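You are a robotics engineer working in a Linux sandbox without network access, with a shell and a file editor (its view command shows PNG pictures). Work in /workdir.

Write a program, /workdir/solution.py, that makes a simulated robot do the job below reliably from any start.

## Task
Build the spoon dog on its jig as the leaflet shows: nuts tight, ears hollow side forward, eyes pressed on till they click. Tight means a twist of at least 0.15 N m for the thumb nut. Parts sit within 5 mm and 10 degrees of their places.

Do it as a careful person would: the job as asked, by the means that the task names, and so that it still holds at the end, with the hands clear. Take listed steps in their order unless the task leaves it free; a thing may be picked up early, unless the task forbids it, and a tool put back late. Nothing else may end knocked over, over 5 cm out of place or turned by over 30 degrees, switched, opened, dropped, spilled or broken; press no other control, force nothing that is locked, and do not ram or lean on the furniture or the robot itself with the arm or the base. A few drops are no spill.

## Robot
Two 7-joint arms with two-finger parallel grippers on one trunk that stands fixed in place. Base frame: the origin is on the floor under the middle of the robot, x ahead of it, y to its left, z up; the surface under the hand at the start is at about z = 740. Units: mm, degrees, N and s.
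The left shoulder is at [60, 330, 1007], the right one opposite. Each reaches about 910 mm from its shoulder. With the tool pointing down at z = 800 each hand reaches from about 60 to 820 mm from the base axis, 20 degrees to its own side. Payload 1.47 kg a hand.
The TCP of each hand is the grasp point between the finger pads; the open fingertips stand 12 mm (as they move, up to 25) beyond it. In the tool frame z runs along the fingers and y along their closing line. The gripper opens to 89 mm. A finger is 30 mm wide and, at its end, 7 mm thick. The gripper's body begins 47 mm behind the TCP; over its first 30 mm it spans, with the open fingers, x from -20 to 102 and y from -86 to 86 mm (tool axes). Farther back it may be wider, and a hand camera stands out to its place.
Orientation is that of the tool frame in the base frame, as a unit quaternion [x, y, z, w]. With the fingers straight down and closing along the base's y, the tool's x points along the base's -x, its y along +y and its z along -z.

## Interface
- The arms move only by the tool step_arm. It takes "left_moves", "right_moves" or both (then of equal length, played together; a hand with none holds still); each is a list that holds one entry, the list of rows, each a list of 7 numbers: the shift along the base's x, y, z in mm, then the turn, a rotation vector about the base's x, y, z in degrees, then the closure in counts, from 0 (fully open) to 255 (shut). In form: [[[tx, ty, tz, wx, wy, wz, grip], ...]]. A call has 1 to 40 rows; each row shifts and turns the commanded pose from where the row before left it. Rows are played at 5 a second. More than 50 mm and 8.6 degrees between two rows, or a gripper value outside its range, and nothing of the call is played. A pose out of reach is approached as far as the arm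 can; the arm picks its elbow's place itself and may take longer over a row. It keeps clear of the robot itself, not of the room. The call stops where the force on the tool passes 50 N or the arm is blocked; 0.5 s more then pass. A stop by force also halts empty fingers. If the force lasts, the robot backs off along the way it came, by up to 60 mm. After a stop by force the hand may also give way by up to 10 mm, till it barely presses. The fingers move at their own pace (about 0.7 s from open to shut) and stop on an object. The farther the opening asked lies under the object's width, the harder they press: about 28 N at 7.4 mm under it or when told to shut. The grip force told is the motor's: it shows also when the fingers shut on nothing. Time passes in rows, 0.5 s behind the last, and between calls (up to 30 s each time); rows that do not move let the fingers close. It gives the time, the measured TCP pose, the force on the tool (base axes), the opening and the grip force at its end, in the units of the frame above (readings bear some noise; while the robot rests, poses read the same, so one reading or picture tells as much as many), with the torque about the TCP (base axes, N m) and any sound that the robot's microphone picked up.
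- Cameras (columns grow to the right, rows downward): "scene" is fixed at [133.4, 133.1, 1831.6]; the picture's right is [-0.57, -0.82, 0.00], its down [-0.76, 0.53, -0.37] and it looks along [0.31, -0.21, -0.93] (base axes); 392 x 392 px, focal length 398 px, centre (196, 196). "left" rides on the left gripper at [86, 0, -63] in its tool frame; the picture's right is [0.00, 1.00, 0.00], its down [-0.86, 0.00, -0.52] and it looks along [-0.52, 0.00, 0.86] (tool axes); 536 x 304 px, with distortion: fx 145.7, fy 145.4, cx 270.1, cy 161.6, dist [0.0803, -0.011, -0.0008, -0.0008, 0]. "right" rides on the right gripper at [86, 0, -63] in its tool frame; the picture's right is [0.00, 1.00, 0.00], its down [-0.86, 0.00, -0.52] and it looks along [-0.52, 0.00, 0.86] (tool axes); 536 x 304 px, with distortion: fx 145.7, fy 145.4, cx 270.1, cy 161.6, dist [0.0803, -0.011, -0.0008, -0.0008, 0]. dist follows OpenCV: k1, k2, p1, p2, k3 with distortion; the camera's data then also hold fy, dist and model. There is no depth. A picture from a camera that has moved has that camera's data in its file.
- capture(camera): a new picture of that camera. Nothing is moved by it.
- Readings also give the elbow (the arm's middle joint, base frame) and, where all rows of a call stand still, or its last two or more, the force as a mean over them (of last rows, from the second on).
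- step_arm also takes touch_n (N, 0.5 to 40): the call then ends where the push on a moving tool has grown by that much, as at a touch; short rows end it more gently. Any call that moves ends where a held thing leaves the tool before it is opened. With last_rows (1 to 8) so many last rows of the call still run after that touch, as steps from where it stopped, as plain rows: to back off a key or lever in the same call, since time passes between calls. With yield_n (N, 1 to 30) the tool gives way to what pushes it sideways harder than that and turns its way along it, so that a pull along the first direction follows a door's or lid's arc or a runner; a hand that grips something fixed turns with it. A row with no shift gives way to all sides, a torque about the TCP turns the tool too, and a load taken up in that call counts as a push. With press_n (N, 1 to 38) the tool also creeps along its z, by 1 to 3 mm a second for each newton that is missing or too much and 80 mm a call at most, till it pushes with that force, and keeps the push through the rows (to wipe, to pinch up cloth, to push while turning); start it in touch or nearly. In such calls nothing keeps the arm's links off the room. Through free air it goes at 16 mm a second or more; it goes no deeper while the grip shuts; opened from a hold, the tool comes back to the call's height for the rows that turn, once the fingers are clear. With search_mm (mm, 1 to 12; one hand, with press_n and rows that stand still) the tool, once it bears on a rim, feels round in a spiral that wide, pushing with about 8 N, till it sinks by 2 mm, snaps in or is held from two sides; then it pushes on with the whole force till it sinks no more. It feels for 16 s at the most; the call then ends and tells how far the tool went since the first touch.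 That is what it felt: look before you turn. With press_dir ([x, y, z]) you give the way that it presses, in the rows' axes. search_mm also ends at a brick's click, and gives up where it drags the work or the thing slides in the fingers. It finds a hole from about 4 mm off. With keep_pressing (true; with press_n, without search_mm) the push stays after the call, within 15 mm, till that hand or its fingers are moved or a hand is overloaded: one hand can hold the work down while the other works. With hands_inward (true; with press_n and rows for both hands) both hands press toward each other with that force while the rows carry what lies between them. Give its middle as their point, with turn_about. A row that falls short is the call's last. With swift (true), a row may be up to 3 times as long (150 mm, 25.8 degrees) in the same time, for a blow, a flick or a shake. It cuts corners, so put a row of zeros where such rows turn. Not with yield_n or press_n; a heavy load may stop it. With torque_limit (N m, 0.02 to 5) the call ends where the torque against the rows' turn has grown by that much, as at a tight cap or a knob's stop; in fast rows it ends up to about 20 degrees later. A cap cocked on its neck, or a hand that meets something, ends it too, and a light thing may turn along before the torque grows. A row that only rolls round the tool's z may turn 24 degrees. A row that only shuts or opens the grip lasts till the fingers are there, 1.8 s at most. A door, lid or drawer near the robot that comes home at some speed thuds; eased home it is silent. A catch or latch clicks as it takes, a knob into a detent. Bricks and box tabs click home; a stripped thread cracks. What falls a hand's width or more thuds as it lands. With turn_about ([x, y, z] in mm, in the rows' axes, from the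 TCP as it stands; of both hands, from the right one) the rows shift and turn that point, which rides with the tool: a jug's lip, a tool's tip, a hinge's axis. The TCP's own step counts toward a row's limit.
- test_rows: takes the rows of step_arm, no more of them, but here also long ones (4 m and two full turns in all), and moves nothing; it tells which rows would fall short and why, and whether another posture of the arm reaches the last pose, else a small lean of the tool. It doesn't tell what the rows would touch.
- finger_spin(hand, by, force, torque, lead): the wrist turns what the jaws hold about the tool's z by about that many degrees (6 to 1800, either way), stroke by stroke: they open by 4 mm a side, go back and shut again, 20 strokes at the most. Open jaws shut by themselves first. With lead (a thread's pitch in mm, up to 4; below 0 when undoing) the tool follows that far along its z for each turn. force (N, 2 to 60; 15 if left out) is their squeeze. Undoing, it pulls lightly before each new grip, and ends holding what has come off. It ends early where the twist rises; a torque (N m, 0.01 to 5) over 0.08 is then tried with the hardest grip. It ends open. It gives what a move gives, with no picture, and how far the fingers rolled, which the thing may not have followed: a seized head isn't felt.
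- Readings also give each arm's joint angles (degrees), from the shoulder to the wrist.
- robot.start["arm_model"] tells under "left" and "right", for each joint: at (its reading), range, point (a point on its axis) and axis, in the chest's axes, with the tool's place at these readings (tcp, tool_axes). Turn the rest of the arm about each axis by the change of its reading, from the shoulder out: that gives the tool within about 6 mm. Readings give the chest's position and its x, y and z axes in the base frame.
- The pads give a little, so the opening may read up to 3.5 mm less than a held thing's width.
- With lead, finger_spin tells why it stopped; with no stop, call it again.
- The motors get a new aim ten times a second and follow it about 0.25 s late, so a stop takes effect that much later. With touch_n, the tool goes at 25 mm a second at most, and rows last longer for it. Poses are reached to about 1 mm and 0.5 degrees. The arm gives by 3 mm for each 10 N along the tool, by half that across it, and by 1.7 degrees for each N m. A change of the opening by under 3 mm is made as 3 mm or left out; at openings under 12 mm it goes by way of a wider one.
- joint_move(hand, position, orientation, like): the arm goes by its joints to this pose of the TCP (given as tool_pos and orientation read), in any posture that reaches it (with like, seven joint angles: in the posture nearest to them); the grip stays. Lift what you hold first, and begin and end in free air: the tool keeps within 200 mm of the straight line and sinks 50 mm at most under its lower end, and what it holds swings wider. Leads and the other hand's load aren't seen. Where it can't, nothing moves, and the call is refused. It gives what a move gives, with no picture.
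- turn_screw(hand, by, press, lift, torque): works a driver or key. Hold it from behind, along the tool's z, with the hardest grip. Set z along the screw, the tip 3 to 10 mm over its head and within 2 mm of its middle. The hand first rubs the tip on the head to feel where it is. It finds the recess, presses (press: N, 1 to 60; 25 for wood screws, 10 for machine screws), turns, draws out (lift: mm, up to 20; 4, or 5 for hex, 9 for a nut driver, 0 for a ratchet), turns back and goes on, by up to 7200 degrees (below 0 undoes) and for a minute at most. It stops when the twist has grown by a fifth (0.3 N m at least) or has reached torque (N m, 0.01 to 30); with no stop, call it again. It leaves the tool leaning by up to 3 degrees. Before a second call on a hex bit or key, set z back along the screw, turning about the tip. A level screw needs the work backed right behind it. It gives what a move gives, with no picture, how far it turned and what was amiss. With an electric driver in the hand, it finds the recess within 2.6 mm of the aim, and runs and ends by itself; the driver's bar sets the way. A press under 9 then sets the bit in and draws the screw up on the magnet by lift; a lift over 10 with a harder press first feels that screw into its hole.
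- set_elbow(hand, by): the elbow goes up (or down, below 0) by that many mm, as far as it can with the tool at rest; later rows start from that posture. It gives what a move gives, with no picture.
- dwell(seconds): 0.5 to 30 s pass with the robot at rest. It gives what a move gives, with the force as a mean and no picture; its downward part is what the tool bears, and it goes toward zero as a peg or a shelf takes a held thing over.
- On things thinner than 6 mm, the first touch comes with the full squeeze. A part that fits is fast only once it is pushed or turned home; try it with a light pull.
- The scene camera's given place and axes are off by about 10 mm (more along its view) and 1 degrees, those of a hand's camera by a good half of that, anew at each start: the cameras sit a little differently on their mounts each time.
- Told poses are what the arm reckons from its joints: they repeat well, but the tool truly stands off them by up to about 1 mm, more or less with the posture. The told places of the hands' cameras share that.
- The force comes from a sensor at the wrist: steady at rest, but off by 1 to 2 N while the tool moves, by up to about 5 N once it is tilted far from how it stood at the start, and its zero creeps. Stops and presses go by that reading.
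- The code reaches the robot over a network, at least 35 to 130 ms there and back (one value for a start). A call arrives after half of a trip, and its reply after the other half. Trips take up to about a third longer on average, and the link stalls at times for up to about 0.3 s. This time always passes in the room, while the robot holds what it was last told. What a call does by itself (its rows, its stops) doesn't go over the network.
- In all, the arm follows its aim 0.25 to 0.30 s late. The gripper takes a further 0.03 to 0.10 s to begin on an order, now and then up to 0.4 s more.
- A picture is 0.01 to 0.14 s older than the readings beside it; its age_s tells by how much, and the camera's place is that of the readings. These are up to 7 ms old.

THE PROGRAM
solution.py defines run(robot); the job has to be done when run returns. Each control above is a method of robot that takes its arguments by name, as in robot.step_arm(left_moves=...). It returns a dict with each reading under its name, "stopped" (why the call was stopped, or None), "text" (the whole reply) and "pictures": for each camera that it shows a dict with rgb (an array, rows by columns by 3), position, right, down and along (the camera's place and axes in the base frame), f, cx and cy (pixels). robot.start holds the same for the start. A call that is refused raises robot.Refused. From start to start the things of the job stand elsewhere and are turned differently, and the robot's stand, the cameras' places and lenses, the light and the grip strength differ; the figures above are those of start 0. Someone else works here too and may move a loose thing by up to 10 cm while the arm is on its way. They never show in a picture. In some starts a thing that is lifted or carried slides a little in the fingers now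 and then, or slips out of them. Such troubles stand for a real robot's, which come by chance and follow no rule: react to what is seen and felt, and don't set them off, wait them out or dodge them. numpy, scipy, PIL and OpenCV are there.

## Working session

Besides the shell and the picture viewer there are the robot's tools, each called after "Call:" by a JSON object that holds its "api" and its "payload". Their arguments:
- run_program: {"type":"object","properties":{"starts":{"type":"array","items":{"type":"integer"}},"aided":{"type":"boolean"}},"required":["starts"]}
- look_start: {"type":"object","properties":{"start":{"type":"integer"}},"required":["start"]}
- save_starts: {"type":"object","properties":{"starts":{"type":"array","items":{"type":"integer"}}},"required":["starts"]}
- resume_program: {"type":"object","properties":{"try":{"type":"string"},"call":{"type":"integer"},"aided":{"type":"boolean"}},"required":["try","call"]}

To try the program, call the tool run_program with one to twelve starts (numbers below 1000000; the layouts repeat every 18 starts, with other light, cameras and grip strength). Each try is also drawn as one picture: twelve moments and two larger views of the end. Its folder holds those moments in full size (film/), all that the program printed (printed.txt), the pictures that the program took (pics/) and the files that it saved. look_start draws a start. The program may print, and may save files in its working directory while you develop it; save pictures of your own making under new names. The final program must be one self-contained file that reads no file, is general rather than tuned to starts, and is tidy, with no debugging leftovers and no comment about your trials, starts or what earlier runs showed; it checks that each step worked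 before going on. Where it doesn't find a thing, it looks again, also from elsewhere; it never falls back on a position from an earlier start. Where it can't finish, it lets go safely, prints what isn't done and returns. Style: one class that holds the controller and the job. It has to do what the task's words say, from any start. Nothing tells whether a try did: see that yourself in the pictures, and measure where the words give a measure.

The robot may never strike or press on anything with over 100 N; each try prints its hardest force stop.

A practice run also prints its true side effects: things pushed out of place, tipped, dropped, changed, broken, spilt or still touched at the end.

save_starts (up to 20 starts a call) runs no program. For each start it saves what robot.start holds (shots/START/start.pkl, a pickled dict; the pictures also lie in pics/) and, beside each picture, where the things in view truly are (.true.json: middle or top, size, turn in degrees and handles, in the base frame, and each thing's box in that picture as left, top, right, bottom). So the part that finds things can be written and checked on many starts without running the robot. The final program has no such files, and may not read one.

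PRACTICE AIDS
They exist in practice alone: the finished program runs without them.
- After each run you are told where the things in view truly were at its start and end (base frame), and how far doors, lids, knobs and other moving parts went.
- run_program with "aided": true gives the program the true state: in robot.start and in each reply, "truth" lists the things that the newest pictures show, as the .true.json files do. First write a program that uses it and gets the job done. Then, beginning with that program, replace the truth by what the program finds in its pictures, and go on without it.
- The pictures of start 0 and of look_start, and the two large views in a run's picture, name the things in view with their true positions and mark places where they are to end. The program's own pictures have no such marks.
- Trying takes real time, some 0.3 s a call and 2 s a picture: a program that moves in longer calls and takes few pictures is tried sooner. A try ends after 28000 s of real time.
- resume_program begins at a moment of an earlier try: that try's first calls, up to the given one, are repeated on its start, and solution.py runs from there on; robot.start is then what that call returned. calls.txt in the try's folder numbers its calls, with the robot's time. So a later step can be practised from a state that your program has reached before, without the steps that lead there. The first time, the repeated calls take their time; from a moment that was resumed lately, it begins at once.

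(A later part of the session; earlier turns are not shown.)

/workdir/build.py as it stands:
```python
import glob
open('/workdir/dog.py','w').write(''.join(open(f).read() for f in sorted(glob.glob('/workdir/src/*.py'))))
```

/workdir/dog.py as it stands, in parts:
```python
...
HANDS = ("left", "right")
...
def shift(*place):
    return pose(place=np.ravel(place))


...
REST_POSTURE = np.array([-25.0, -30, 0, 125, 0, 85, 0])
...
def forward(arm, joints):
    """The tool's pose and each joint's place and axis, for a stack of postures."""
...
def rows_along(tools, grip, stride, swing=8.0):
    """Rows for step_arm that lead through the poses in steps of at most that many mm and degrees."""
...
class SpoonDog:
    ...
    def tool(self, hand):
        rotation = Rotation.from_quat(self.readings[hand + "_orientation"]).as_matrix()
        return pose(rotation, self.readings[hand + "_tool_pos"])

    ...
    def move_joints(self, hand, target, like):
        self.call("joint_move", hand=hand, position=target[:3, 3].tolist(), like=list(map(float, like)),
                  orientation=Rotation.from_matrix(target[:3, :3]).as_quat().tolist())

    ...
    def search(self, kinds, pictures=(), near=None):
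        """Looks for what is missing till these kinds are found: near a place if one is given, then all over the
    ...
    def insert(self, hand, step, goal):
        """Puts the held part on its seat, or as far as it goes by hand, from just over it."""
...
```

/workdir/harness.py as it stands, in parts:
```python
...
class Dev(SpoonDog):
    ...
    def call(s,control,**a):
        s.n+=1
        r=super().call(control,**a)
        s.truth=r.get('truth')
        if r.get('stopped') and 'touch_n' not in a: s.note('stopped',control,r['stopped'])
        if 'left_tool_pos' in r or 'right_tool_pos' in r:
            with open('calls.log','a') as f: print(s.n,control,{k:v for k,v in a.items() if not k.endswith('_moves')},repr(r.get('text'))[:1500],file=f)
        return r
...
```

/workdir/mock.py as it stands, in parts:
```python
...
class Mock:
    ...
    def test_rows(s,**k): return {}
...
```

```bash
cd /workdir && ./rs && python3 final.py; cp src/*.py bak/src_ctx11a/; ./py tmp/q6.py 040 2>&1 | tail -15 | cut -c1-200; W=170 X="agree\|elbow\|board\|watch\|peck\|route" ./lg 040_start71 125 14;  grep -B8 -A3 "didn't close" runs/040_start73/log.txt | cut -c1-170; grep -B4 -A1 "hasn't caught" runs/040_start6[278]/log.txt | cut -c1-150
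```

```text
2955 lines
             ear0        ear1        left front  left hind   right front right hind  skull       spine       tail        tongue     
040_start62  1.8   0  2  0.5  -4  1  0.5   2  0  0.0   1  0  0.0   2  0  1.0   3  0  1.0  -3  0  0.0   0  0  1.0   0  5  0.0  -1  0 
040_start64  1.1  -1  1  0.5   0  4  1.1   1  0  1.0   1  0  2.0   0  0  1.0   3  0  1.4   0  0  0.0   0  0  1.0   0  4  0.0   0  0 
040_start65  0.5  -1  4  0.5  -1  4  0.5   2  0  1.0   3  0  3.2  -2  0  0.0   2  0  1.0  -1  0  0.0   0  0  0.0   0  4  0.0   0  0 
040_start66  0.5   1  2  1.1   0  4  0.5   3  0  0.0   2  0  2.2  -1  0  0.0   3  0  0.0   0  0  0.0   0  0  1.0   0  4  0.0   0  0 
040_start67  0.5   4  1  1.5   1  4  0.5   1  0  1.0   0  0  0.0   2  0  0.0   4  0  1.0   1  0  0.0   0  0  0.0   0  4  1.0   1  0 
040_start69  1.1   2  1  1.1   1  1  0.5   2  0  0.0   1  0  0.0   3  0  0.0   3  0  1.0   0  0  0.0   0  0  0.0   0  4  0.0   0  0 
040_start70  1.5   1  3  2.5  -1  4  1.1   1  0  0.0   1  0  1.4   1  0  1.0   3  0  1.0  -1  0  0.0   0  0  1.0   0  4  1.4  -1  0 
040_start71  1.1   0  4  1.1   0  4  0.5   1  0  1.0   1  0  0.0   3  0  1.0   2  0  0.0   0  0  0.0   0  0  0.0   0  4  0.0   0  0 
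040_start72  1.1   0  4  1.1   0  4  1.8   4  0  1.0   0  0  0.0   3  0  1.4   1  0  1.0   0  0  0.0   0  0  0.0   0  4  1.4   1  0 
040_start73  2.5   1  4  1.5   2  1  1.1   0  0  2.2  -3  0  1.0   2  0  0.0   4  0  2.0   1  0  0.0   0  0  0.0   0  4  2.2   1  0 
[130 p43] found ((right front leg 0.64 [496 -41.0 791]))
[136 p46] closely right front leg 0.64 0.57 [495 -40.8 791] up [-0.0 -0.0 1.0] moved 0.90
[136 p46]    truth [0.4 -0.8 0.1] tilt 0.15 0
[136 p46] way right front leg right mount 3.56 width 15.70 tip [3.5 -6.1 96.0] z [0.0 -0.0 -1.0] leans (0 0)
[143 p49] locate right front leg 0.65 was 0.57 [0.4 -0.1 -0.4 0.4 0.1 0.2]
[145 p49] at grasp right front leg [-0.6 0.5 0.5]
[146 p49] closed 16.00 for 15.70 (0.40 -0.20 0.30)
[146 p49] lift 0 7.86 7.86 12.00
[147 p49] --- mount
[153 p52] align spine 0.63 1357 [0.4 -0.3 0.4 0.0 0.0 0.1]
[159 p54] in hand right front leg 0 0 0.66 1152 [0.3 -0.4 0.3] [0.0 0.1 0.3]
[159 p54]    truth [0.2 -0.7 -0.1] tilt 0.59 0
[162 p54]   in after 1 right front leg [-0.3 -0.2 22.0]
[163 p54]   down [-0.1 0.2 -0.5] True (0.00 -0.50 0.50)
[577 t1600 c148 p163] stopped finger_spin the twist at the wrist rose to the torque asked for
[577 t1600 c148 p163] spin 1019.00 [470 207 934]
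[583 t1607 c148 p165] inspect neck nut 0.65 227 [-0.2 -0.6 -2.0] [2.0 1.2 1.0]
[583 t1607 c148 p165] ===== left eye
[583 t1607 c150 p165] way eye left mount 3.27 width 11.60 tip [0.0 -11.5 3.3] z [0.0 -0.0 -1.0] leans (0 0)
[590 t1619 c151 p168] locate eye 0.58 was 0.80 [0.7 0.4 0.1 0.0 0.0 0.3]
[592 t1622 c151 p168] at grasp eye [-0.2 -0.2 1.0]
[593 t1623 c151 p168] closed 0.00 for 11.60 (0.60 0.40 0.10)
[595 t1625 c151 p168] TROUBLE the fingers didn't close on the eye
[604 t1641 c152 p172] board fittings board 1.49 0.63 0.66
[604 t1641 c153 p172] found ((eye 0.82 [314 -158 756]))
[611 t1660 c154 p175] closely eye 0.82 0.83 [314 -157 756] up [0.0 -0.0 1.0] moved 0.49
runs/040_start62/log.txt-[704 t1718 c168 p208]   peck [0.0 5.0] [-0.0 4.7 10.9]
runs/040_start62/log.txt-[706 t1722 c168 p208]   peck [0.0 0.0] [-0.3 0.1 7.8]
runs/040_start62/log.txt-[706 t1722 c168 p208]   in after 1 neck nut [-0.3 0.1 7.8]
runs/040_start62/log.txt-[709 t1728 c168 p208]   thread False 5.20 0.13
runs/040_start62/log.txt:[710 t1730 c168 p208] TROUBLE the neck nut's thread hasn't caught
runs/040_start62/log.txt-[710 t1730 c168 p208] --- mount
--
runs/040_start67/log.txt-[610 t1516 c159 p170]   peck [0.0 5.0] [0.1 5.4 9.1]
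runs/040_start67/log.txt-[612 t1520 c159 p170]   peck [0.0 0.0] [-0.5 -0.7 7.5]
runs/040_start67/log.txt-[612 t1520 c159 p170]   in after 1 neck nut [-0.5 -0.7 7.5]
runs/040_start67/log.txt-[615 t1525 c159 p170]   thread False 4.20 0.18
runs/040_start67/log.txt:[616 t1527 c159 p170] TROUBLE the neck nut's thread hasn't caught
runs/040_start67/log.txt-[616 t1527 c159 p170] --- mount
--
runs/040_start68/log.txt-[401 t892 c139 p122]   peck [0.0 5.0] [-0.1 4.7 8.5]
runs/040_start68/log.txt-[403 t896 c139 p122]   peck [0.0 0.0] [-0.2 0.8 5.5]
runs/040_start68/log.txt-[403 t896 c139 p122]   in after 1 shoulder nut [-0.2 0.8 5.5]
runs/040_start68/log.txt-[406 t902 c139 p122]   thread False 4.90 0.07
runs/040_start68/log.txt:[407 t904 c139 p122] TROUBLE the shoulder nut's thread hasn't caught
runs/040_start68/log.txt-[407 t904 c139 p122] --- mount
```

Call:
{"api": "run_program", "payload": {"starts": [74,75,76,77,78,79,80,81,82,83,84,85], "aided": true}}

```text
start 74: the program ran to its end; ended at 2215 s after 896 calls; force stops 0; side effects: none; picture: runs/044_start74/film.png
truly, at the start (base frame, mm): spoon spine middle [663.0, 330.0, 762.0], turned -13.0 degrees; spoon tongue middle [512.0, 399.0, 768.0], turned -90.0 degrees; spoon skull middle [417.0, 388.0, 779.0], turned -90.0 degrees; right hind leg middle [628.0, -138.0, 791.0], turned 80.0 degrees; left hind leg middle [746.0, -189.0, 795.0], turned 174.0 degrees; right front leg middle [785.0, -284.0, 791.0], turned -174.0 degrees; left front leg middle [567.0, -288.0, 795.0], turned 90.0 degrees; spoon ear middle [450.0, -125.0, 780.0], turned -90.0 degrees; spoon ear middle [450.0, -175.0, 780.0], turned -90.0 degrees; spoon tail middle [450.0, -236.0, 793.0], turned -90.0 degrees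; spacer ring middle [450.0, -280.0, 759.0], turned -90.0 degrees; spacer ring middle [450.0, -325.0, 759.0], turned -90.0 degrees; thumb nut middle [579.0, 53.0, 761.0], turned -44.0 degrees; thumb nut middle [333.0, -278.0, 749.0], turned -72.0 degrees; thumb nut middle [438.0, 37.0, 749.0], turned 175.0 degrees; bead eye middle [692.0, -258.0, 746.0], turned 133.0 degrees
truly, at the end (base frame, mm): spoon spine middle [570.0, 105.0, 869.0], turned -90.0 degrees; spoon tongue middle [570.0, 212.0, 884.0], turned -91.0 degrees; spoon skull middle [569.0, 195.0, 895.0], turned -89.0 degrees; right hind leg middle [591.0, 23.0, 803.0], turned -87.0 degrees; left hind leg middle [548.0, 20.0, 807.0], turned -87.0 degrees; right front leg middle [591.0, 135.0, 803.0], turned -89.0 degrees; left front leg middle [547.0, 134.0, 807.0], turned -88.0 degrees; spoon ear middle [554.0, 180.0, 922.0], turned -85.0 degrees; spoon ear middle [585.0, 179.0, 922.0], turned -89.0 degrees; spoon tail middle [572.0, -33.0, 886.0], turned -90.0 degrees; spacer ring middle [570.0, 4.0, 865.0], turned -12.0 degrees; spacer ring middle [570.0, 103.0, 865.0], turned -45.0 degrees; thumb nut middle [570.0, 3.0, 877.0], turned -123.0 degrees; thumb nut middle [570.0, 103.0, 877.0], turned -73.0 degrees; thumb nut middle [569.0, 157.0, 907.0], turned -115.0 degrees; bead eye middle [560.0, 205.0, 904.0], turned 164.0 degrees
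At the hip nut: the nut isn't where it was.
The spoon dog is built.

start 75: the program ran to its end; ended at 3184 s after 1296 calls; force stops 0; side effects: none; picture: runs/044_start75/film.png
truly, at the start (base frame, mm): spoon spine middle [576.0, 86.0, 791.0], turned 150.0 degrees; spoon tongue middle [573.0, 370.0, 768.0], turned -91.0 degrees; spoon skull middle [478.0, 360.0, 779.0], turned -91.0 degrees; right hind leg middle [641.0, -92.0, 791.0], turned -144.0 degrees; left hind leg middle [819.0, -302.0, 795.0], turned -69.0 degrees; right front leg middle [714.0, -229.0, 791.0], turned 1.0 degrees; left front leg middle [606.0, -304.0, 795.0], turned 111.0 degrees; spoon ear middle [500.0, -125.0, 780.0], turned -90.0 degrees; spoon ear middle [500.0, -175.0, 780.0], turned -90.0 degrees; spoon tail middle [500.0, -236.0, 793.0], turned -90.0 degrees; spacer ring middle [500.0, -280.0, 759.0], turned -90.0 degrees; spacer ring middle [500.0, -325.0, 759.0], turned -90.0 degrees; thumb nut middle [451.0, -218.0, 759.0], turned -3.0 degrees; thumb nut middle [490.0, -53.0, 749.0], turned 90.0 degrees; thumb nut middle [617.0, -186.0, 749.0], turned 114.0 degrees; bead eye middle [451.0, -23.0, 746.0], turned -142.0 degrees
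truly, at the end (base frame, mm): right hind leg middle [641.0, 21.0, 803.0], turned -88.0 degrees; left hind leg middle [597.0, 20.0, 807.0], turned -88.0 degrees; right front leg middle [643.0, 134.0, 803.0], turned -92.0 degrees; left front leg middle [598.0, 134.0, 807.0], turned -89.0 degrees; spoon ear middle [726.0, 143.0, 743.0], turned 52.0 degrees; spoon board middle [573.0, 386.0, 768.0], turned -91.0 degrees; fittings board middle [470.0, -221.0, 750.0], turned -90.0 degrees
At the left hind leg: the left hind leg slipped out of the fingers.
At the right ear: the right ear has come off.
At the right ear: the ear had to be pushed from where it lay.
At the right ear: the fingers didn't close on the ear.
At the right ear: the fingers didn't close on the ear.
At the right ear: the fingers didn't close on the ear.
At the right ear: the fingers didn't close on the ear.
At the right ear: the fingers didn't close on the ear.
At the right ear: the fingers didn't close on the ear.
At the right ear: the fingers didn't close on the ear.
At the right ear: the fingers didn't close on the ear.
At the right ear: the fingers didn't close on the ear.
At the right ear: the fingers didn't close on the ear.
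At the right ear: the ear had to be pushed from where it lay.
At the right ear: the fingers didn't close on the ear.
At the right ear: the fingers didn't close on the ear.
At the right ear: the fingers didn't close on the ear.
At the right ear: the fingers didn't close on the ear.
Stopped: the right ear can't be mounted: the fingers didn't close on the ear.
Not done: right ear.

start 76: the program ran to its end; ended at 2294 s after 906 calls; force stops 0; side effects: none; picture: runs/044_start76/film.png
truly, at the start (base frame, mm): spoon spine middle [756.0, 534.0, 761.0], turned -161.0 degrees; spoon tongue middle [560.0, 476.0, 768.0], turned -87.0 degrees; spoon skull middle [466.0, 459.0, 779.0], turned -87.0 degrees; right hind leg middle [594.0, -98.0, 791.0], turned -91.0 degrees; left hind leg middle [704.0, -94.0, 795.0], turned 7.0 degrees; right front leg middle [877.0, -126.0, 791.0], turned 154.0 degrees; left front leg middle [653.0, -219.0, 795.0], turned 92.0 degrees; spoon ear middle [505.0, -4.0, 780.0], turned -90.0 degrees; spoon ear middle [504.0, -54.0, 780.0], turned -90.0 degrees; spoon tail middle [504.0, -115.0, 793.0], turned -90.0 degrees; spacer ring middle [503.0, -159.0, 759.0], turned -90.0 degrees; spacer ring middle [503.0, -204.0, 759.0], turned -90.0 degrees; thumb nut middle [457.0, 259.0, 749.0], turned 26.0 degrees; thumb nut middle [692.0, 34.0, 752.0], turned -166.0 degrees; thumb nut middle [436.0, 131.0, 749.0], turned -151.0 degrees; bead eye middle [496.0, 76.0, 746.0], turned -174.0 degrees
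truly, at the end (base frame, mm): spoon spine middle [620.0, 205.0, 869.0], turned -90.0 degrees; spoon tongue middle [619.0, 312.0, 884.0], turned -90.0 degrees; spoon skull middle [619.0, 295.0, 895.0], turned -90.0 degrees; right hind leg middle [641.0, 123.0, 803.0], turned -86.0 degrees; left hind leg middle [598.0, 120.0, 807.0], turned -86.0 degrees; right front leg middle [641.0, 235.0, 803.0], turned -90.0 degrees; left front leg middle [598.0, 234.0, 807.0], turned -89.0 degrees; spoon ear middle [604.0, 280.0, 922.0], turned -88.0 degrees; spoon ear middle [635.0, 280.0, 922.0], turned -89.0 degrees; spoon tail middle [621.0, 67.0, 886.0], turned -90.0 degrees; spacer ring middle [620.0, 103.0, 865.0], turned 103.0 degrees; spacer ring middle [620.0, 203.0, 865.0], turned 83.0 degrees; thumb nut middle [620.0, 103.0, 877.0], turned 68.0 degrees; thumb nut middle [619.0, 257.0, 907.0], turned -108.0 degrees; thumb nut middle [620.0, 203.0, 877.0], turned 133.0 degrees; bead eye middle [611.0, 305.0, 904.0], turned 21.0 degrees
At the right front leg: the right front leg isn't where it was.
At the left front leg: the left hand didn't get where it was sent: it fell short.
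At the left front leg: the left front leg can't be made out in the fingers.
At the left front leg: the left front leg can't be made out in the fingers.
At the left front leg: the left front leg was put down.
The spoon dog is built.

start 77: the program ran to its end; ended at 2223 s after 877 calls; force stops 0; side effects: none; picture: runs/044_start77/film.png
truly, at the start (base frame, mm): spoon spine middle [548.0, 147.0, 791.0], turned 137.0 degrees; spoon tongue middle [514.0, 333.0, 768.0], turned -91.0 degrees; spoon skull middle [419.0, 322.0, 779.0], turned -91.0 degrees; right hind leg middle [546.0, -189.0, 791.0], turned -3.0 degrees; left hind leg middle [563.0, -347.0, 795.0], turned 95.0 degrees; right front leg middle [765.0, -368.0, 791.0], turned -125.0 degrees; left front leg middle [732.0, -249.0, 795.0], turned -30.0 degrees; spoon ear middle [450.0, -175.0, 780.0], turned -90.0 degrees; spoon ear middle [450.0, -225.0, 780.0], turned -90.0 degrees; spoon tail middle [450.0, -286.0, 793.0], turned -90.0 degrees; spacer ring middle [450.0, -330.0, 759.0], turned -90.0 degrees; spacer ring middle [450.0, -375.0, 759.0], turned -90.0 degrees; thumb nut middle [585.0, 10.0, 761.0], turned 54.0 degrees; thumb nut middle [626.0, -87.0, 761.0], turned 87.0 degrees; thumb nut middle [537.0, -125.0, 749.0], turned 127.0 degrees; bead eye middle [407.0, -57.0, 746.0], turned 130.0 degrees
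truly, at the end (base frame, mm): spoon spine middle [570.0, 54.0, 869.0], turned -90.0 degrees; spoon tongue middle [571.0, 161.0, 884.0], turned -90.0 degrees; spoon skull middle [572.0, 145.0, 895.0], turned -91.0 degrees; right hind leg middle [590.0, -28.0, 803.0], turned -87.0 degrees; left hind leg middle [548.0, -29.0, 807.0], turned -90.0 degrees; right front leg middle [592.0, 85.0, 803.0], turned -90.0 degrees; left front leg middle [549.0, 85.0, 807.0], turned -91.0 degrees; spoon ear middle [587.0, 130.0, 922.0], turned -89.0 degrees; spoon ear middle [556.0, 129.0, 922.0], turned -90.0 degrees; spoon tail middle [570.0, -84.0, 886.0], turned -90.0 degrees; spacer ring middle [569.0, -47.0, 865.0], turned 135.0 degrees; spacer ring middle [570.0, 53.0, 865.0], turned -92.0 degrees; thumb nut middle [570.0, 53.0, 877.0], turned -135.0 degrees; thumb nut middle [570.0, -47.0, 877.0], turned -140.0 degrees; thumb nut middle [571.0, 107.0, 907.0], turned -56.0 degrees; bead eye middle [580.0, 155.0, 904.0], turned -106.0 degrees
At the neck nut: the neck nut's thread hasn't caught.
At the left eye: there is no way to bring the eye to its place.
At the left eye: the eye was put down.
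The spoon dog is built.

start 78: the program ran to its end; ended at 1387 s after 544 calls; force stops 0; side effects: sd nut1 is still touched; picture: runs/044_start78/film.png
truly, at the start (base frame, mm): spoon spine middle [589.0, 203.0, 791.0], turned 39.0 degrees; spoon tongue middle [571.0, 383.0, 768.0], turned -94.0 degrees; spoon skull middle [475.0, 377.0, 779.0], turned -94.0 degrees; right hind leg middle [598.0, -198.0, 791.0], turned -76.0 degrees; left hind leg middle [845.0, -240.0, 795.0], turned -55.0 degrees; right front leg middle [692.0, -208.0, 791.0], turned -94.0 degrees; left front leg middle [642.0, -79.0, 795.0], turned 28.0 degrees; spoon ear middle [510.0, -131.0, 780.0], turned -92.0 degrees; spoon ear middle [508.0, -181.0, 780.0], turned -92.0 degrees; spoon tail middle [506.0, -243.0, 793.0], turned -92.0 degrees; spacer ring middle [504.0, -286.0, 759.0], turned -92.0 degrees; spacer ring middle [503.0, -331.0, 759.0], turned -92.0 degrees; thumb nut middle [426.0, -50.0, 749.0], turned -151.0 degrees; thumb nut middle [523.0, -88.0, 751.0], turned 89.0 degrees; thumb nut middle [380.0, -127.0, 749.0], turned -107.0 degrees; fittings board middle [476.0, -225.0, 750.0], turned -92.0 degrees
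truly, at the end (base frame, mm): spoon spine middle [620.0, 105.0, 869.0], turned -90.0 degrees; spoon tongue middle [623.0, 212.0, 884.0], turned -94.0 degrees; spoon skull middle [621.0, 195.0, 895.0], turned -91.0 degrees; right hind leg middle [641.0, 23.0, 803.0], turned -87.0 degrees; left hind leg middle [598.0, 21.0, 807.0], turned -90.0 degrees; right front leg middle [640.0, 136.0, 803.0], turned -88.0 degrees; left front leg middle [599.0, 135.0, 807.0], turned -91.0 degrees; spoon ear middle [510.0, -132.0, 780.0], turned -92.0 degrees; spoon ear middle [508.0, -182.0, 780.0], turned -92.0 degrees; spoon tail middle [621.0, -33.0, 886.0], turned -90.0 degrees; spacer ring middle [620.0, 104.0, 865.0], turned 90.0 degrees; thumb nut middle [620.0, 4.0, 877.0], turned -132.0 degrees; thumb nut middle [461.0, -26.0, 781.0], turned -90.0 degrees; thumb nut middle [620.0, 104.0, 877.0], turned -96.0 degrees; fittings board middle [476.0, -226.0, 750.0], turned -92.0 degrees; spoon board middle [572.0, 399.0, 768.0], turned -94.0 degrees
At the neck nut: the left hand didn't get where it was sent: it fell short.
At the neck nut: the left hand didn't get where it was sent: it fell short.
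At the neck nut: the left hand didn't get where it was sent: it fell short.
At the neck nut: the left hand didn't get where it was sent: it fell short.
At the neck nut: the left hand didn't get where it was sent: it fell short.
Stopped: the neck nut can't be mounted: the left hand didn't get where it was sent: it fell short.
The right hand stays where it is: the left hand didn't get where it was sent: it fell short.
The left hand stays where it is: the left hand didn't get where it was sent: it fell short.
Not done: neck nut, left eye, right eye, left ear, right ear.

start 79: the program ran to its end; ended at 3297 s after 1203 calls; force stops 0; side effects: none; picture: runs/044_start79/film.png
truly, at the start (base frame, mm): spoon spine middle [453.0, 170.0, 791.0], turned 176.0 degrees; spoon tongue middle [436.0, 499.0, 768.0], turned -90.0 degrees; spoon skull middle [341.0, 487.0, 779.0], turned -90.0 degrees; right hind leg middle [487.0, -71.0, 791.0], turned -91.0 degrees; left hind leg middle [747.0, -115.0, 795.0], turned -48.0 degrees; right front leg middle [586.0, -93.0, 791.0], turned -97.0 degrees; left front leg middle [498.0, -212.0, 795.0], turned -85.0 degrees; spoon ear middle [400.0, -25.0, 780.0], turned -90.0 degrees; spoon ear middle [400.0, -75.0, 780.0], turned -90.0 degrees; spoon tail middle [400.0, -136.0, 793.0], turned -90.0 degrees; spacer ring middle [400.0, -180.0, 759.0], turned -90.0 degrees; spacer ring middle [400.0, -225.0, 759.0], turned -90.0 degrees; thumb nut middle [701.0, -204.0, 749.0], turned 89.0 degrees; thumb nut middle [362.0, 106.0, 749.0], turned 84.0 degrees; thumb nut middle [375.0, 53.0, 749.0], turned 129.0 degrees; bead eye middle [520.0, 78.0, 758.0], turned -136.0 degrees
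truly, at the end (base frame, mm): spoon spine middle [520.0, 205.0, 869.0], turned -90.0 degrees; spoon tongue middle [522.0, 312.0, 884.0], turned -91.0 degrees; spoon skull middle [521.0, 295.0, 895.0], turned -90.0 degrees; right hind leg middle [540.0, 122.0, 803.0], turned -87.0 degrees; left hind leg middle [497.0, 121.0, 807.0], turned -90.0 degrees; right front leg middle [541.0, 236.0, 803.0], turned -89.0 degrees; left front leg middle [499.0, 236.0, 807.0], turned -91.0 degrees; spoon ear middle [400.0, -25.0, 780.0], turned -90.0 degrees; spoon ear middle [400.0, -75.0, 780.0], turned -90.0 degrees; spoon tail middle [519.0, 67.0, 886.0], turned -90.0 degrees; spacer ring middle [519.0, 103.0, 865.0], turned 124.0 degrees; thumb nut middle [520.0, 103.0, 877.0], turned 132.0 degrees; thumb nut middle [520.0, 203.0, 877.0], turned -174.0 degrees; thumb nut middle [521.0, 257.0, 907.0], turned 67.0 degrees; bead eye middle [527.0, 91.0, 758.0], turned -134.0 degrees; spoon board middle [436.0, 515.0, 768.0], turned -90.0 degrees
At the right eye: no room for the fingers at the eye.
At the right eye: the eye had to be pushed from where it lay.
At the right eye: the eye had to be pushed from where it lay.
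At the right eye: the eye had to be pushed from where it lay.
At the right eye: there is no way to bring the eye to its place.
At the right eye: there is no way to bring the eye to its place.
At the right eye: there is no way to bring the eye to its place.
Stopped: the right eye can't be mounted: there is no way to bring the eye to its place.
Not done: right eye, left ear, right ear.

start 80: the program ran to its end; ended at 2050 s after 852 calls; force stops 0; side effects: none; picture: runs/044_start80/film.png
truly, at the start (base frame, mm): spoon spine middle [446.0, 225.0, 758.0], turned 57.0 degrees; spoon tongue middle [516.0, 441.0, 768.0], turned -86.0 degrees; spoon skull middle [422.0, 422.0, 779.0], turned -86.0 degrees; right hind leg middle [558.0, -126.0, 791.0], turned -78.0 degrees; left hind leg middle [704.0, -263.0, 795.0], turned -39.0 degrees; right front leg middle [692.0, -139.0, 791.0], turned 52.0 degrees; left front leg middle [569.0, -267.0, 795.0], turned -93.0 degrees; spoon ear middle [434.0, -26.0, 780.0], turned -92.0 degrees; spoon ear middle [432.0, -76.0, 780.0], turned -92.0 degrees; spoon tail middle [430.0, -137.0, 793.0], turned -92.0 degrees; spacer ring middle [429.0, -181.0, 759.0], turned -92.0 degrees; spacer ring middle [427.0, -226.0, 759.0], turned -92.0 degrees; thumb nut middle [522.0, 10.0, 761.0], turned -69.0 degrees; thumb nut middle [547.0, 63.0, 761.0], turned -7.0 degrees; thumb nut middle [360.0, -39.0, 759.0], turned -93.0 degrees; bead eye middle [497.0, -164.0, 746.0], turned -91.0 degrees
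truly, at the end (base frame, mm): spoon spine middle [570.0, 154.0, 869.0], turned -90.0 degrees; spoon tongue middle [570.0, 261.0, 884.0], turned -91.0 degrees; spoon skull middle [569.0, 245.0, 895.0], turned -89.0 degrees; right hind leg middle [591.0, 72.0, 803.0], turned -87.0 degrees; left hind leg middle [549.0, 71.0, 807.0], turned -91.0 degrees; right front leg middle [591.0, 185.0, 803.0], turned -88.0 degrees; left front leg middle [549.0, 185.0, 807.0], turned -91.0 degrees; spoon ear middle [555.0, 229.0, 922.0], turned -86.0 degrees; spoon ear middle [586.0, 229.0, 922.0], turned -89.0 degrees; spoon tail middle [571.0, 16.0, 886.0], turned -90.0 degrees; spacer ring middle [570.0, 53.0, 865.0], turned 52.0 degrees; thumb nut middle [570.0, 53.0, 877.0], turned -33.0 degrees; thumb nut middle [570.0, 207.0, 907.0], turned 100.0 degrees; thumb nut middle [570.0, 153.0, 877.0], turned -156.0 degrees; bead eye middle [561.0, 255.0, 904.0], turned 180.0 degrees; bead eye middle [578.0, 255.0, 904.0], turned 50.0 degrees
At the left front leg: the left front leg slipped out of the fingers.
At the hip spacer: the spacer slipped out of the fingers.
At the shoulder nut: the nut slipped out of the fingers.
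The spoon dog is built.

start 81: the program ran to its end; ended at 2520 s after 1014 calls; force stops 0; side effects: none; picture: runs/044_start81/film.png
truly, at the start (base frame, mm): spoon spine middle [434.0, 6.0, 766.0], turned -146.0 degrees; spoon tongue middle [455.0, 273.0, 768.0], turned -82.0 degrees; spoon skull middle [363.0, 249.0, 779.0], turned -82.0 degrees; right hind leg middle [350.0, -110.0, 791.0], turned 27.0 degrees; left hind leg middle [741.0, -324.0, 795.0], turned -141.0 degrees; right front leg middle [519.0, -223.0, 791.0], turned 60.0 degrees; left front leg middle [563.0, -395.0, 795.0], turned -171.0 degrees; spoon ear middle [394.0, -215.0, 780.0], turned -87.0 degrees; spoon ear middle [397.0, -265.0, 780.0], turned -87.0 degrees; spoon tail middle [400.0, -326.0, 793.0], turned -87.0 degrees; spacer ring middle [402.0, -370.0, 759.0], turned -87.0 degrees; spacer ring middle [404.0, -415.0, 759.0], turned -87.0 degrees; thumb nut middle [521.0, -137.0, 761.0], turned -52.0 degrees; thumb nut middle [355.0, -374.0, 759.0], turned -177.0 degrees; thumb nut middle [355.0, -311.0, 759.0], turned 40.0 degrees; bead eye middle [275.0, -265.0, 746.0], turned -103.0 degrees
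truly, at the end (base frame, mm): spoon spine middle [520.0, 4.0, 869.0], turned -90.0 degrees; spoon tongue middle [521.0, 111.0, 884.0], turned -91.0 degrees; spoon skull middle [521.0, 94.0, 895.0], turned -90.0 degrees; right hind leg middle [541.0, -78.0, 803.0], turned -87.0 degrees; left hind leg middle [497.0, -81.0, 807.0], turned -86.0 degrees; right front leg middle [541.0, 35.0, 803.0], turned -88.0 degrees; left front leg middle [498.0, 34.0, 807.0], turned -88.0 degrees; spoon ear middle [537.0, 79.0, 922.0], turned -89.0 degrees; spoon ear middle [505.0, 78.0, 922.0], turned -90.0 degrees; spoon tail middle [520.0, -134.0, 886.0], turned -90.0 degrees; spacer ring middle [520.0, -97.0, 865.0], turned 37.0 degrees; spacer ring middle [521.0, 3.0, 865.0], turned -86.0 degrees; thumb nut middle [521.0, 57.0, 907.0], turned 125.0 degrees; thumb nut middle [520.0, -97.0, 877.0], turned -95.0 degrees; thumb nut middle [520.0, 3.0, 877.0], turned 173.0 degrees; bead eye middle [529.0, 104.0, 904.0], turned 137.0 degrees
At the spine: no room for the fingers at the nut.
At the spine: no room for the fingers at the nut.
At the spine: the eye isn't where it was.
At the right hind leg: the right hind leg slipped out of the fingers.
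At the right hind leg: the fingers met something at the right hind leg.
At the right hind leg: the fingers met something at the right hind leg.
At the tongue: the tongue slipped out of the fingers.
The spoon dog is built.

start 82: the program ran to its end; ended at 1864 s after 751 calls; force stops 0; side effects: none; picture: runs/044_start82/film.png
truly, at the start (base frame, mm): spoon spine middle [566.0, 208.0, 760.0], turned 20.0 degrees; spoon tongue middle [617.0, 531.0, 768.0], turned -94.0 degrees; spoon skull middle [521.0, 526.0, 779.0], turned -94.0 degrees; right hind leg middle [647.0, 37.0, 791.0], turned -2.0 degrees; left hind leg middle [895.0, -106.0, 795.0], turned 147.0 degrees; right front leg middle [767.0, -29.0, 791.0], turned -94.0 degrees; left front leg middle [722.0, -153.0, 795.0], turned -153.0 degrees; spoon ear middle [550.0, 25.0, 780.0], turned -90.0 degrees; spoon ear middle [550.0, -25.0, 780.0], turned -90.0 degrees; spoon tail middle [550.0, -86.0, 793.0], turned -90.0 degrees; spacer ring middle [550.0, -130.0, 759.0], turned -90.0 degrees; spacer ring middle [550.0, -175.0, 759.0], turned -90.0 degrees; thumb nut middle [447.0, -131.0, 749.0], turned 95.0 degrees; thumb nut middle [512.0, 21.0, 759.0], turned 5.0 degrees; thumb nut middle [449.0, 105.0, 749.0], turned 46.0 degrees; bead eye middle [426.0, -204.0, 746.0], turned -139.0 degrees
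truly, at the end (base frame, mm): spoon spine middle [670.0, 255.0, 869.0], turned -90.0 degrees; spoon tongue middle [669.0, 361.0, 884.0], turned -90.0 degrees; spoon skull middle [669.0, 345.0, 895.0], turned -89.0 degrees; right hind leg middle [691.0, 172.0, 803.0], turned -87.0 degrees; left hind leg middle [648.0, 170.0, 807.0], turned -88.0 degrees; right front leg middle [690.0, 286.0, 803.0], turned -88.0 degrees; left front leg middle [647.0, 284.0, 807.0], turned -89.0 degrees; spoon ear middle [654.0, 329.0, 922.0], turned -88.0 degrees; spoon ear middle [685.0, 329.0, 922.0], turned -89.0 degrees; spoon tail middle [671.0, 117.0, 886.0], turned -90.0 degrees; spacer ring middle [670.0, 153.0, 865.0], turned 152.0 degrees; spacer ring middle [670.0, 253.0, 865.0], turned -103.0 degrees; thumb nut middle [670.0, 253.0, 877.0], turned 6.0 degrees; thumb nut middle [670.0, 153.0, 877.0], turned 66.0 degrees; thumb nut middle [669.0, 307.0, 907.0], turned 79.0 degrees; bead eye middle [677.0, 355.0, 904.0], turned 9.0 degrees
The spoon dog is built.

start 83: the program ran to its end; ended at 2030 s after 779 calls; force stops 0; side effects: none; picture: runs/044_start83/film.png
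truly, at the start (base frame, mm): spoon spine middle [490.0, 339.0, 789.0], turned 107.0 degrees; spoon tongue middle [393.0, 384.0, 768.0], turned -92.0 degrees; spoon skull middle [297.0, 376.0, 779.0], turned -92.0 degrees; right hind leg middle [493.0, -212.0, 791.0], turned -102.0 degrees; left hind leg middle [649.0, -235.0, 795.0], turned 155.0 degrees; right front leg middle [298.0, 135.0, 791.0], turned -32.0 degrees; left front leg middle [628.0, -352.0, 795.0], turned 9.0 degrees; spoon ear middle [352.0, -142.0, 780.0], turned -88.0 degrees; spoon ear middle [354.0, -192.0, 780.0], turned -88.0 degrees; spoon tail middle [357.0, -253.0, 793.0], turned -88.0 degrees; spacer ring middle [358.0, -297.0, 759.0], turned -88.0 degrees; spacer ring middle [360.0, -342.0, 759.0], turned -88.0 degrees; thumb nut middle [282.0, 33.0, 749.0], turned 109.0 degrees; thumb nut middle [498.0, -61.0, 751.0], turned -131.0 degrees; thumb nut middle [228.0, -217.0, 749.0], turned 122.0 degrees; bead eye middle [269.0, -84.0, 746.0], turned -2.0 degrees
truly, at the end (base frame, mm): spoon spine middle [470.0, 105.0, 869.0], turned -90.0 degrees; spoon tongue middle [469.0, 212.0, 884.0], turned -89.0 degrees; spoon skull middle [470.0, 195.0, 895.0], turned -90.0 degrees; right hind leg middle [491.0, 23.0, 803.0], turned -87.0 degrees; left hind leg middle [449.0, 21.0, 807.0], turned -90.0 degrees; right front leg middle [490.0, 136.0, 803.0], turned -87.0 degrees; left front leg middle [447.0, 134.0, 807.0], turned -88.0 degrees; spoon ear middle [485.0, 179.0, 922.0], turned -90.0 degrees; spoon ear middle [455.0, 180.0, 922.0], turned -89.0 degrees; spoon tail middle [470.0, -33.0, 886.0], turned -90.0 degrees; spacer ring middle [470.0, 3.0, 865.0], turned -77.0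 degrees; spacer ring middle [470.0, 103.0, 865.0], turned -90.0 degrees; thumb nut middle [470.0, 103.0, 877.0], turned 20.0 degrees; thumb nut middle [470.0, 157.0, 907.0], turned 153.0 degrees; thumb nut middle [470.0, 3.0, 877.0], turned -120.0 degrees; bead eye middle [478.0, 205.0, 904.0], turned 43.0 degrees
The spoon dog is built.

start 84: the program ran to its end; ended at 2047 s after 809 calls; force stops 0; side effects: none; picture: runs/044_start84/film.png
truly, at the start (base frame, mm): spoon spine middle [575.0, 285.0, 756.0], turned 87.0 degrees; spoon tongue middle [391.0, 385.0, 768.0], turned -87.0 degrees; spoon skull middle [297.0, 367.0, 779.0], turned -87.0 degrees; right hind leg middle [437.0, -202.0, 791.0], turned -95.0 degrees; left hind leg middle [715.0, -278.0, 795.0], turned -6.0 degrees; right front leg middle [535.0, -128.0, 791.0], turned -126.0 degrees; left front leg middle [476.0, -322.0, 795.0], turned -128.0 degrees; spoon ear middle [353.0, -140.0, 780.0], turned -89.0 degrees; spoon ear middle [354.0, -190.0, 780.0], turned -89.0 degrees; spoon tail middle [355.0, -251.0, 793.0], turned -89.0 degrees; spacer ring middle [356.0, -295.0, 759.0], turned -89.0 degrees; spacer ring middle [357.0, -340.0, 759.0], turned -89.0 degrees; thumb nut middle [380.0, 30.0, 749.0], turned -49.0 degrees; thumb nut middle [390.0, -34.0, 749.0], turned -129.0 degrees; thumb nut middle [245.0, -171.0, 749.0], turned -116.0 degrees; bead eye middle [439.0, -133.0, 746.0], turned 132.0 degrees
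truly, at the end (base frame, mm): spoon spine middle [470.0, 104.0, 869.0], turned -90.0 degrees; spoon tongue middle [470.0, 211.0, 884.0], turned -90.0 degrees; spoon skull middle [469.0, 194.0, 895.0], turned -89.0 degrees; right hind leg middle [491.0, 22.0, 803.0], turned -87.0 degrees; left hind leg middle [448.0, 21.0, 807.0], turned -89.0 degrees; right front leg middle [490.0, 136.0, 803.0], turned -87.0 degrees; left front leg middle [448.0, 134.0, 807.0], turned -89.0 degrees; spoon ear middle [485.0, 179.0, 922.0], turned -89.0 degrees; spoon ear middle [454.0, 178.0, 922.0], turned -89.0 degrees; spoon tail middle [471.0, -33.0, 886.0], turned -90.0 degrees; spacer ring middle [470.0, 3.0, 865.0], turned -73.0 degrees; spacer ring middle [470.0, 103.0, 865.0], turned -91.0 degrees; thumb nut middle [470.0, 3.0, 877.0], turned 135.0 degrees; thumb nut middle [470.0, 157.0, 907.0], turned 92.0 degrees; thumb nut middle [470.0, 103.0, 877.0], turned 138.0 degrees; bead eye middle [478.0, 205.0, 904.0], turned -123.0 degrees
At the spine: no room for the fingers at the spine.
At the right hind leg: the right hind leg isn't where it was.
The spoon dog is built.

start 85: the program ran to its end; ended at 2861 s after 1109 calls; force stops 0; side effects: none; picture: runs/044_start85/film.png
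truly, at the start (base frame, mm): spoon spine middle [342.0, 27.0, 756.0], turned -75.0 degrees; spoon tongue middle [410.0, 281.0, 768.0], turned -90.0 degrees; spoon skull middle [315.0, 269.0, 779.0], turned -90.0 degrees; right hind leg middle [460.0, -299.0, 791.0], turned -91.0 degrees; left hind leg middle [722.0, -326.0, 795.0], turned -4.0 degrees; right front leg middle [627.0, -264.0, 791.0], turned -90.0 degrees; left front leg middle [465.0, -419.0, 795.0], turned -84.0 degrees; spoon ear middle [347.0, -245.0, 780.0], turned -89.0 degrees; spoon ear middle [348.0, -295.0, 780.0], turned -89.0 degrees; spoon tail middle [348.0, -356.0, 793.0], turned -89.0 degrees; spacer ring middle [349.0, -400.0, 759.0], turned -89.0 degrees; spacer ring middle [349.0, -445.0, 759.0], turned -89.0 degrees; thumb nut middle [250.0, -53.0, 749.0], turned 35.0 degrees; thumb nut middle [517.0, -113.0, 761.0], turned 8.0 degrees; thumb nut middle [388.0, -177.0, 749.0], turned 4.0 degrees; bead eye middle [404.0, -455.0, 746.0], turned -139.0 degrees
truly, at the end (base frame, mm): spoon spine middle [470.0, 4.0, 869.0], turned -90.0 degrees; spoon tongue middle [467.0, 111.0, 884.0], turned -88.0 degrees; spoon skull middle [468.0, 94.0, 895.0], turned -87.0 degrees; right hind leg middle [491.0, -78.0, 803.0], turned -87.0 degrees; left hind leg middle [449.0, -79.0, 807.0], turned -92.0 degrees; right front leg middle [491.0, 34.0, 803.0], turned -90.0 degrees; left front leg middle [447.0, 34.0, 807.0], turned -89.0 degrees; spoon ear middle [453.0, 78.0, 922.0], turned -87.0 degrees; spoon ear middle [484.0, 80.0, 922.0], turned -84.0 degrees; spoon tail middle [471.0, -134.0, 886.0], turned -90.0 degrees; spacer ring middle [470.0, -97.0, 865.0], turned -39.0 degrees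; spacer ring middle [470.0, 3.0, 865.0], turned 60.0 degrees; thumb nut middle [470.0, 57.0, 907.0], turned -118.0 degrees; thumb nut middle [470.0, -97.0, 877.0], turned 76.0 degrees; thumb nut middle [470.0, 3.0, 877.0], turned -60.0 degrees; bead eye middle [476.0, 105.0, 904.0], turned 133.0 degrees
At the spine: the left hand didn't get where it was sent: stopped in row 3 (left hand): the force on the tool changed by as much as was asked; the commanded pose now lies on the row's line, as far along as the tool got.
At the left hind leg: the left hind leg has come off.
At the right eye: no clear way for the left hand.
At the right eye: no clear way for the left hand.
At the right eye: no clear way for the left hand.
At the right eye: the eye can't be made out in the fingers.
At the right eye: the eye was put down.
The spoon dog is built.
```

```bash
cd /workdir; W=190 X="agree\|board\|watch\|peck" ./lg 044_start78 505 40; ./cj 044_start78 528 544 left | cut -c1-420; ./cj 044_start78 538 538 right | cut -c1-420
```

```text
[506 p149] inspect skull 0.51 700 [1.3 -0.2 1.3] [-0.2 -0.6 -0.7]
[506 p149] ===== neck nut
[506 p149] way nut right set down 7.85 width 23.00 tip [0.0 7.8 16.8] z [0.0 0.9 -0.5] leans (11 45)
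[514 p152] locate nut 0.62 was 0.55 [-0.2 -1.1 -0.5 0.4 1.6 1.5]
[516 p152] at grasp nut [-0.2 0.5 -0.7]
[517 p152] closed 23.00 for 23.00 (0.10 0.80 0.60)
[517 p152] lift 4 0.51 7.22 12.00
[518 p152] way nut right set down 7.20 width 23.00 tip [-0.0 7.0 16.8] z [-0.0 0.9 -0.5] leans (45)
[520 p152] elbow right [45.8 -37.1 18.2] [16.4 -13.9 4.6] [0.4 0.9 0.1]
[523 p153] route left 46 none
[523 p153] blocked travel no clear way for the left hand
[524 p153] unwind left [332 211 871] [34.7 -88.7 -120 181 -82.6 36.4 -48.2]
[526 p153]   raised False [331 211 1070] [54.9 -104 -52.5 169 -39.7 50.8 -46.1]
[527 p153]   unwound [331 211 1070] [-11.9 -67.5 -2.2 167 60.2 69.8 -119]
[528 p153] blocked travel the left hand didn't get where it was sent: it fell short
[528 p153] unwind left [345 216 951] [36.1 -88.8 -87.0 181 -49.7 33.1 -68.3]
[530 p153]   raised False [345 216 1070] [52.7 -100 -55.0 169 -38.3 45.8 -65.5]
[531 p153]   unwound [345 217 1070] [-11.7 -63.9 -2.9 166 62.7 67.6 -138]
[534 p154] route left 39 none
[534 p154] blocked travel no clear way for the left hand
[534 p154] route left 30 -2.68
[538 p155] blocked travel the left hand didn't get where it was sent: it fell short
[538 p155] TROUBLE the left hand didn't get where it was sent: it fell short
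[538 p155] way nut right set down 8.55 width 23.00 tip [-0.0 7.0 16.8] z [-0.0 0.9 -0.5] leans (60)
[539 p155] blocked travel the left hand didn't get where it was sent: it fell short
[539 p155] TROUBLE the left hand didn't get where it was sent: it fell short
[539 p155] way nut right set down 8.55 width 23.00 tip [-0.0 7.0 16.8] z [-0.0 0.9 -0.5] leans (60)
[540 p155] blocked travel the left hand didn't get where it was sent: it fell short
[540 p155] TROUBLE the left hand didn't get where it was sent: it fell short
[540 p155] way nut right set down 8.55 width 23.00 tip [-0.0 7.0 16.8] z [-0.0 0.9 -0.5] leans (60)
[541 p155] blocked travel the left hand didn't get where it was sent: it fell short
[541 p155] TROUBLE the left hand didn't get where it was sent: it fell short
[542 p155] blocked travel the left hand didn't get where it was sent: it fell short
[542 p155] TROUBLE the left hand didn't get where it was sent: it fell short
[542 p155] STOPPED Traceback (most recent call last):
[543 p155] blocked travel the left hand didn't get where it was sent: it fell short
[544 p155] blocked travel the left hand didn't get where it was sent: it fell short
[544 p155] END 388 MB
528 step_arm {} " tool_pos: [345.0, 216.5, 950.6] orientation: [0.632, -0.571, 0.502, 0.15] joint angles: [36.1, -88.8, -87.0, 181.0, -49.7, 33.1, -68.3]
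529 set_elbow {'hand': 'left', 'by': 200} ' tool_pos: [344.9, 216.4, 950.6] orientation: [0.632, -0.572, 0.501, 0.15] joint angles: [36.1, -88.7, -86.8, 181.1, -49.6, 33.0, -68.2]
530 step_arm {} " tool_pos: [344.9, 216.5, 1070.3] orientation: [-0.528, 0.672, -0.516, -0.061] joint angles: [52.7, -100.0, -55.0, 169.3, -38.3, 45.8, -65.5]
531 joint_move {'hand': 'left', 'position': [344.89999999999975, 216.49999999999932, 1070.3], 'like': [-11.750204726313541, -63.8156521477942, -2.7436628245939385, 165.96714278156057, 62.61923206960999, 67.70816927231675, -137.6268489424118], 'orientation': [- tool_pos: [345.3, 216.7, 1070.0] orientation: [-0.529, 0.67, -0.517, -0.062] joint angles: [-11.7, -63.9, -2.9, 166.1, 62.7, 67.6, -137.5]
532 step_arm {} " tool_pos: [488.9, 32.2, 1147.9] orientation: [0.454, 0.864, -0.2, -0.083] joint angles: [1.0, 23.7, 33.9, 61.9, 11.3, 105.2, 160.3]
533 step_arm {} " tool_pos: [571.4, -24.9, 965.4] orientation: [0.414, 0.884, -0.196, -0.09] joint angles: [10.5, 43.2, 27.5, 61.2, 5.3, 86.7, 161.7]
535 step_arm {} " tool_pos: [354.7, 158.7, 820.2] orientation: [0.749, -0.435, 0.432, 0.25] joint angles: [-6.1, -10.1, 15.7, 171.0, 117.8, 51.7, -159.3]
536 step_arm {} " tool_pos: [354.9, 159.0, 820.4] orientation: [0.749, -0.435, 0.432, 0.25] joint angles: [-6.1, -10.2, 15.6, 171.0, 117.7, 51.7, -159.3]
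538 step_arm {} " tool_pos: [343.1, 184.1, 837.8] orientation: [0.75, -0.434, 0.432, 0.25] joint angles: [-8.7, -19.7, 11.7, 175.3, 107.4, 53.2, -152.0]
539 step_arm {} " tool_pos: [343.0, 183.6, 837.7] orientation: [0.749, -0.435, 0.432, 0.25] joint angles: [-8.6, -19.7, 11.8, 175.3, 107.4, 53.2, -152.0]
540 step_arm {} " tool_pos: [343.0, 183.6, 837.7] orientation: [0.749, -0.435, 0.432, 0.25] joint angles: [-8.6, -19.7, 11.8, 175.3, 107.4, 53.2, -152.0]
541 step_arm {} " tool_pos: [343.0, 183.6, 837.7] orientation: [0.749, -0.435, 0.432, 0.25] joint angles: [-8.6, -19.7, 11.8, 175.3, 107.4, 53.2, -152.0]
542 step_arm {} " tool_pos: [343.0, 183.6, 837.7] orientation: [0.749, -0.435, 0.432, 0.25] joint angles: [-8.6, -19.7, 11.8, 175.3, 107.4, 53.2, -152.0]
543 step_arm {} " tool_pos: [343.0, 183.6, 837.7] orientation: [0.749, -0.435, 0.432, 0.25] joint angles: [-8.6, -19.7, 11.8, 175.3, 107.4, 53.2, -152.0]
544 step_arm {} " tool_pos: [343.0, 183.6, 837.7] orientation: [0.749, -0.435, 0.432, 0.25] joint angles: [-8.6, -19.7, 11.8, 175.3, 107.4, 53.2, -152.0]
538 step_arm {} " tool_pos: [460.7, -16.3, 804.2] orientation: [-0.654, 0.655, -0.269, -0.265] joint angles: [63.5, 47.9, -18.3, 81.3, -15.4, 86.6, 142.6]
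```

```bash
cd /workdir && for n in 522 524 528 538 539; do grep "^$n " runs/044_start78/calls.log | grep -o "left_joint angles[^n]*\|left hand out of[^\\]*"; done; python3 - <<'E'
import re,glob,numpy as np
J=[];B=[]
for run in glob.glob('/workdir/runs/0[34][0345]_start*'):
    try: L=open(run+'/calls.log')
    except: continue
    last={}
    for l in L:
        for h in ('left','right'):
            m=re.search(h+r'_joint angles: \[(.*?)\]',l)
            if m:
                q=np.array(eval(m.group(1))); b=h+' hand out of reach' in l and 'body' in l
                if h not in last or np.abs(q-last[h]).max()>10 or b and np.abs(q-last[h]).max()>1: J.append(q); B.append(b)
                last[h]=q
J=np.array(J);B=np.array(B)
for t in (145,150,155,160,165,170): print(t,(J[:,3]>t).sum(),(J[B][:,3]>t).sum(),len(J),B.sum())
for t in (140,150,160): print('j6',t,(J[:,5]>t).sum(),(J[B][:,5]>t).sum())
print(J[B].round().astype(int))
E
```

```text
left_joint angles: [34.7, -88.7, -119.5, 180.6, -82.6, 36.4, -48.2]\
left hand out of reach, approached as far as the arm can: row 16 (row 16: the arm would meet the robot's body; short by 6.0 mm and 2.0 degrees)
left_joint angles: [36.1, -88.8, -87.0, 181.0, -49.7, 33.1, -68.3]\
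left hand out of reach, approached as far as the arm can: row 7 (row 7: the arm would meet the robot's body; short by 25.0 mm and 2.0 degrees)
left_joint angles: [-8.7, -19.7, 11.7, 175.3, 107.4, 53.2, -152.0]\
left hand out of reach, approached as far as the arm can: row 1 (row 1: the arm would meet the robot's body; short by 8.0 mm and 0.0 degrees)
left_joint angles: [-8.6, -19.7, 11.8, 175.3, 107.4, 53.2, -152.0]\
left hand out of reach, approached as far as the arm can: row 1 (row 1: the arm would meet the robot's body; short by 39.0 mm and 2.0 degrees)
145 1683 7 14366 18
150 1200 7 14366 18
155 719 5 14366 18
160 372 5 14366 18
165 180 4 14366 18
170 56 4 14366 18
j6 140 5 2
j6 150 2 2
j6 160 2 2
[[ 120   90 -135  135 -123  -59   87]
 [ 121   94 -130  153  -86  -90   72]
 [ 141   53  -94  121    3   36   61]
 [ 145   56  -90  137  175   26 -119]
 [ 146   51  -94  125   39   53   22]
 [ -59  -90   79  133   83   98   47]
 [ -58  -90   67  131   76  105   48]
 [ -34  -33    8  176   86   62  104]
 [ 130   74 -105  153  -42   -3   99]
 [ 155   53  -85  144   34   -2   35]
 [ 164   84 -106  140   98   39 -118]
 [ -11  -12   14  162    8   79  132]
 [  35  -89 -120  181  -83   36  -48]
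 [  36  -89  -87  181  -50   33  -68]
 [  -9  -20   12  175  107   53 -152]
 [ -12   45  -15   42  -10  164  112]
 [ 141  -52 -134   40    3  163  142]
 [ -60  -92   79  133   83   99   47]]
```

```bash
cd /workdir && cat > tmp/x7.py <<'E'
from harness import *
def go(d):
    d.unexplored=0.0
    for h in HANDS: d.move_joints(h,forward(d.arms[h],REST_POSTURE[None])[0][0],REST_POSTURE)
    h='left'
    q=np.array([-6.1,-10.1,15.7,169,117.8,51.7,-159.3]); d.move_joints(h,forward(d.arms[h],q[None])[0][0],q)
    T=d.tool(h)
    for tools,st in (([T,T@shift(0,0,-70),shift(0,0,200)@T],42),([T,shift(30,-30,40)@T],20),([T,shift(30,-30,40)@T,forward(d.arms[h],REST_POSTURE[None])[0][0]],150),([T,shift(900,0,0)@T],100)):
        t=time.time(); c=d.readings['clock']
        r=d.robot.test_rows(left_moves=[rows_along(tools,0,st,8 if st<100 else 30)])
        print('%.1f'%(time.time()-t),{k:v for k,v in r.items() if k!='text'},repr(r['text'])[:700])
    print(d.call('dwell',seconds=0.5)['clock']-c)
E
cat > solution.py <<'E'
import sys
sys.path.insert(0,'/workdir'); sys.path.insert(0,'/workdir/tmp')
def run(robot):
    from harness import Dev
    import x7
    x7.go(Dev(robot))
E
```

```text
(no output)
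```

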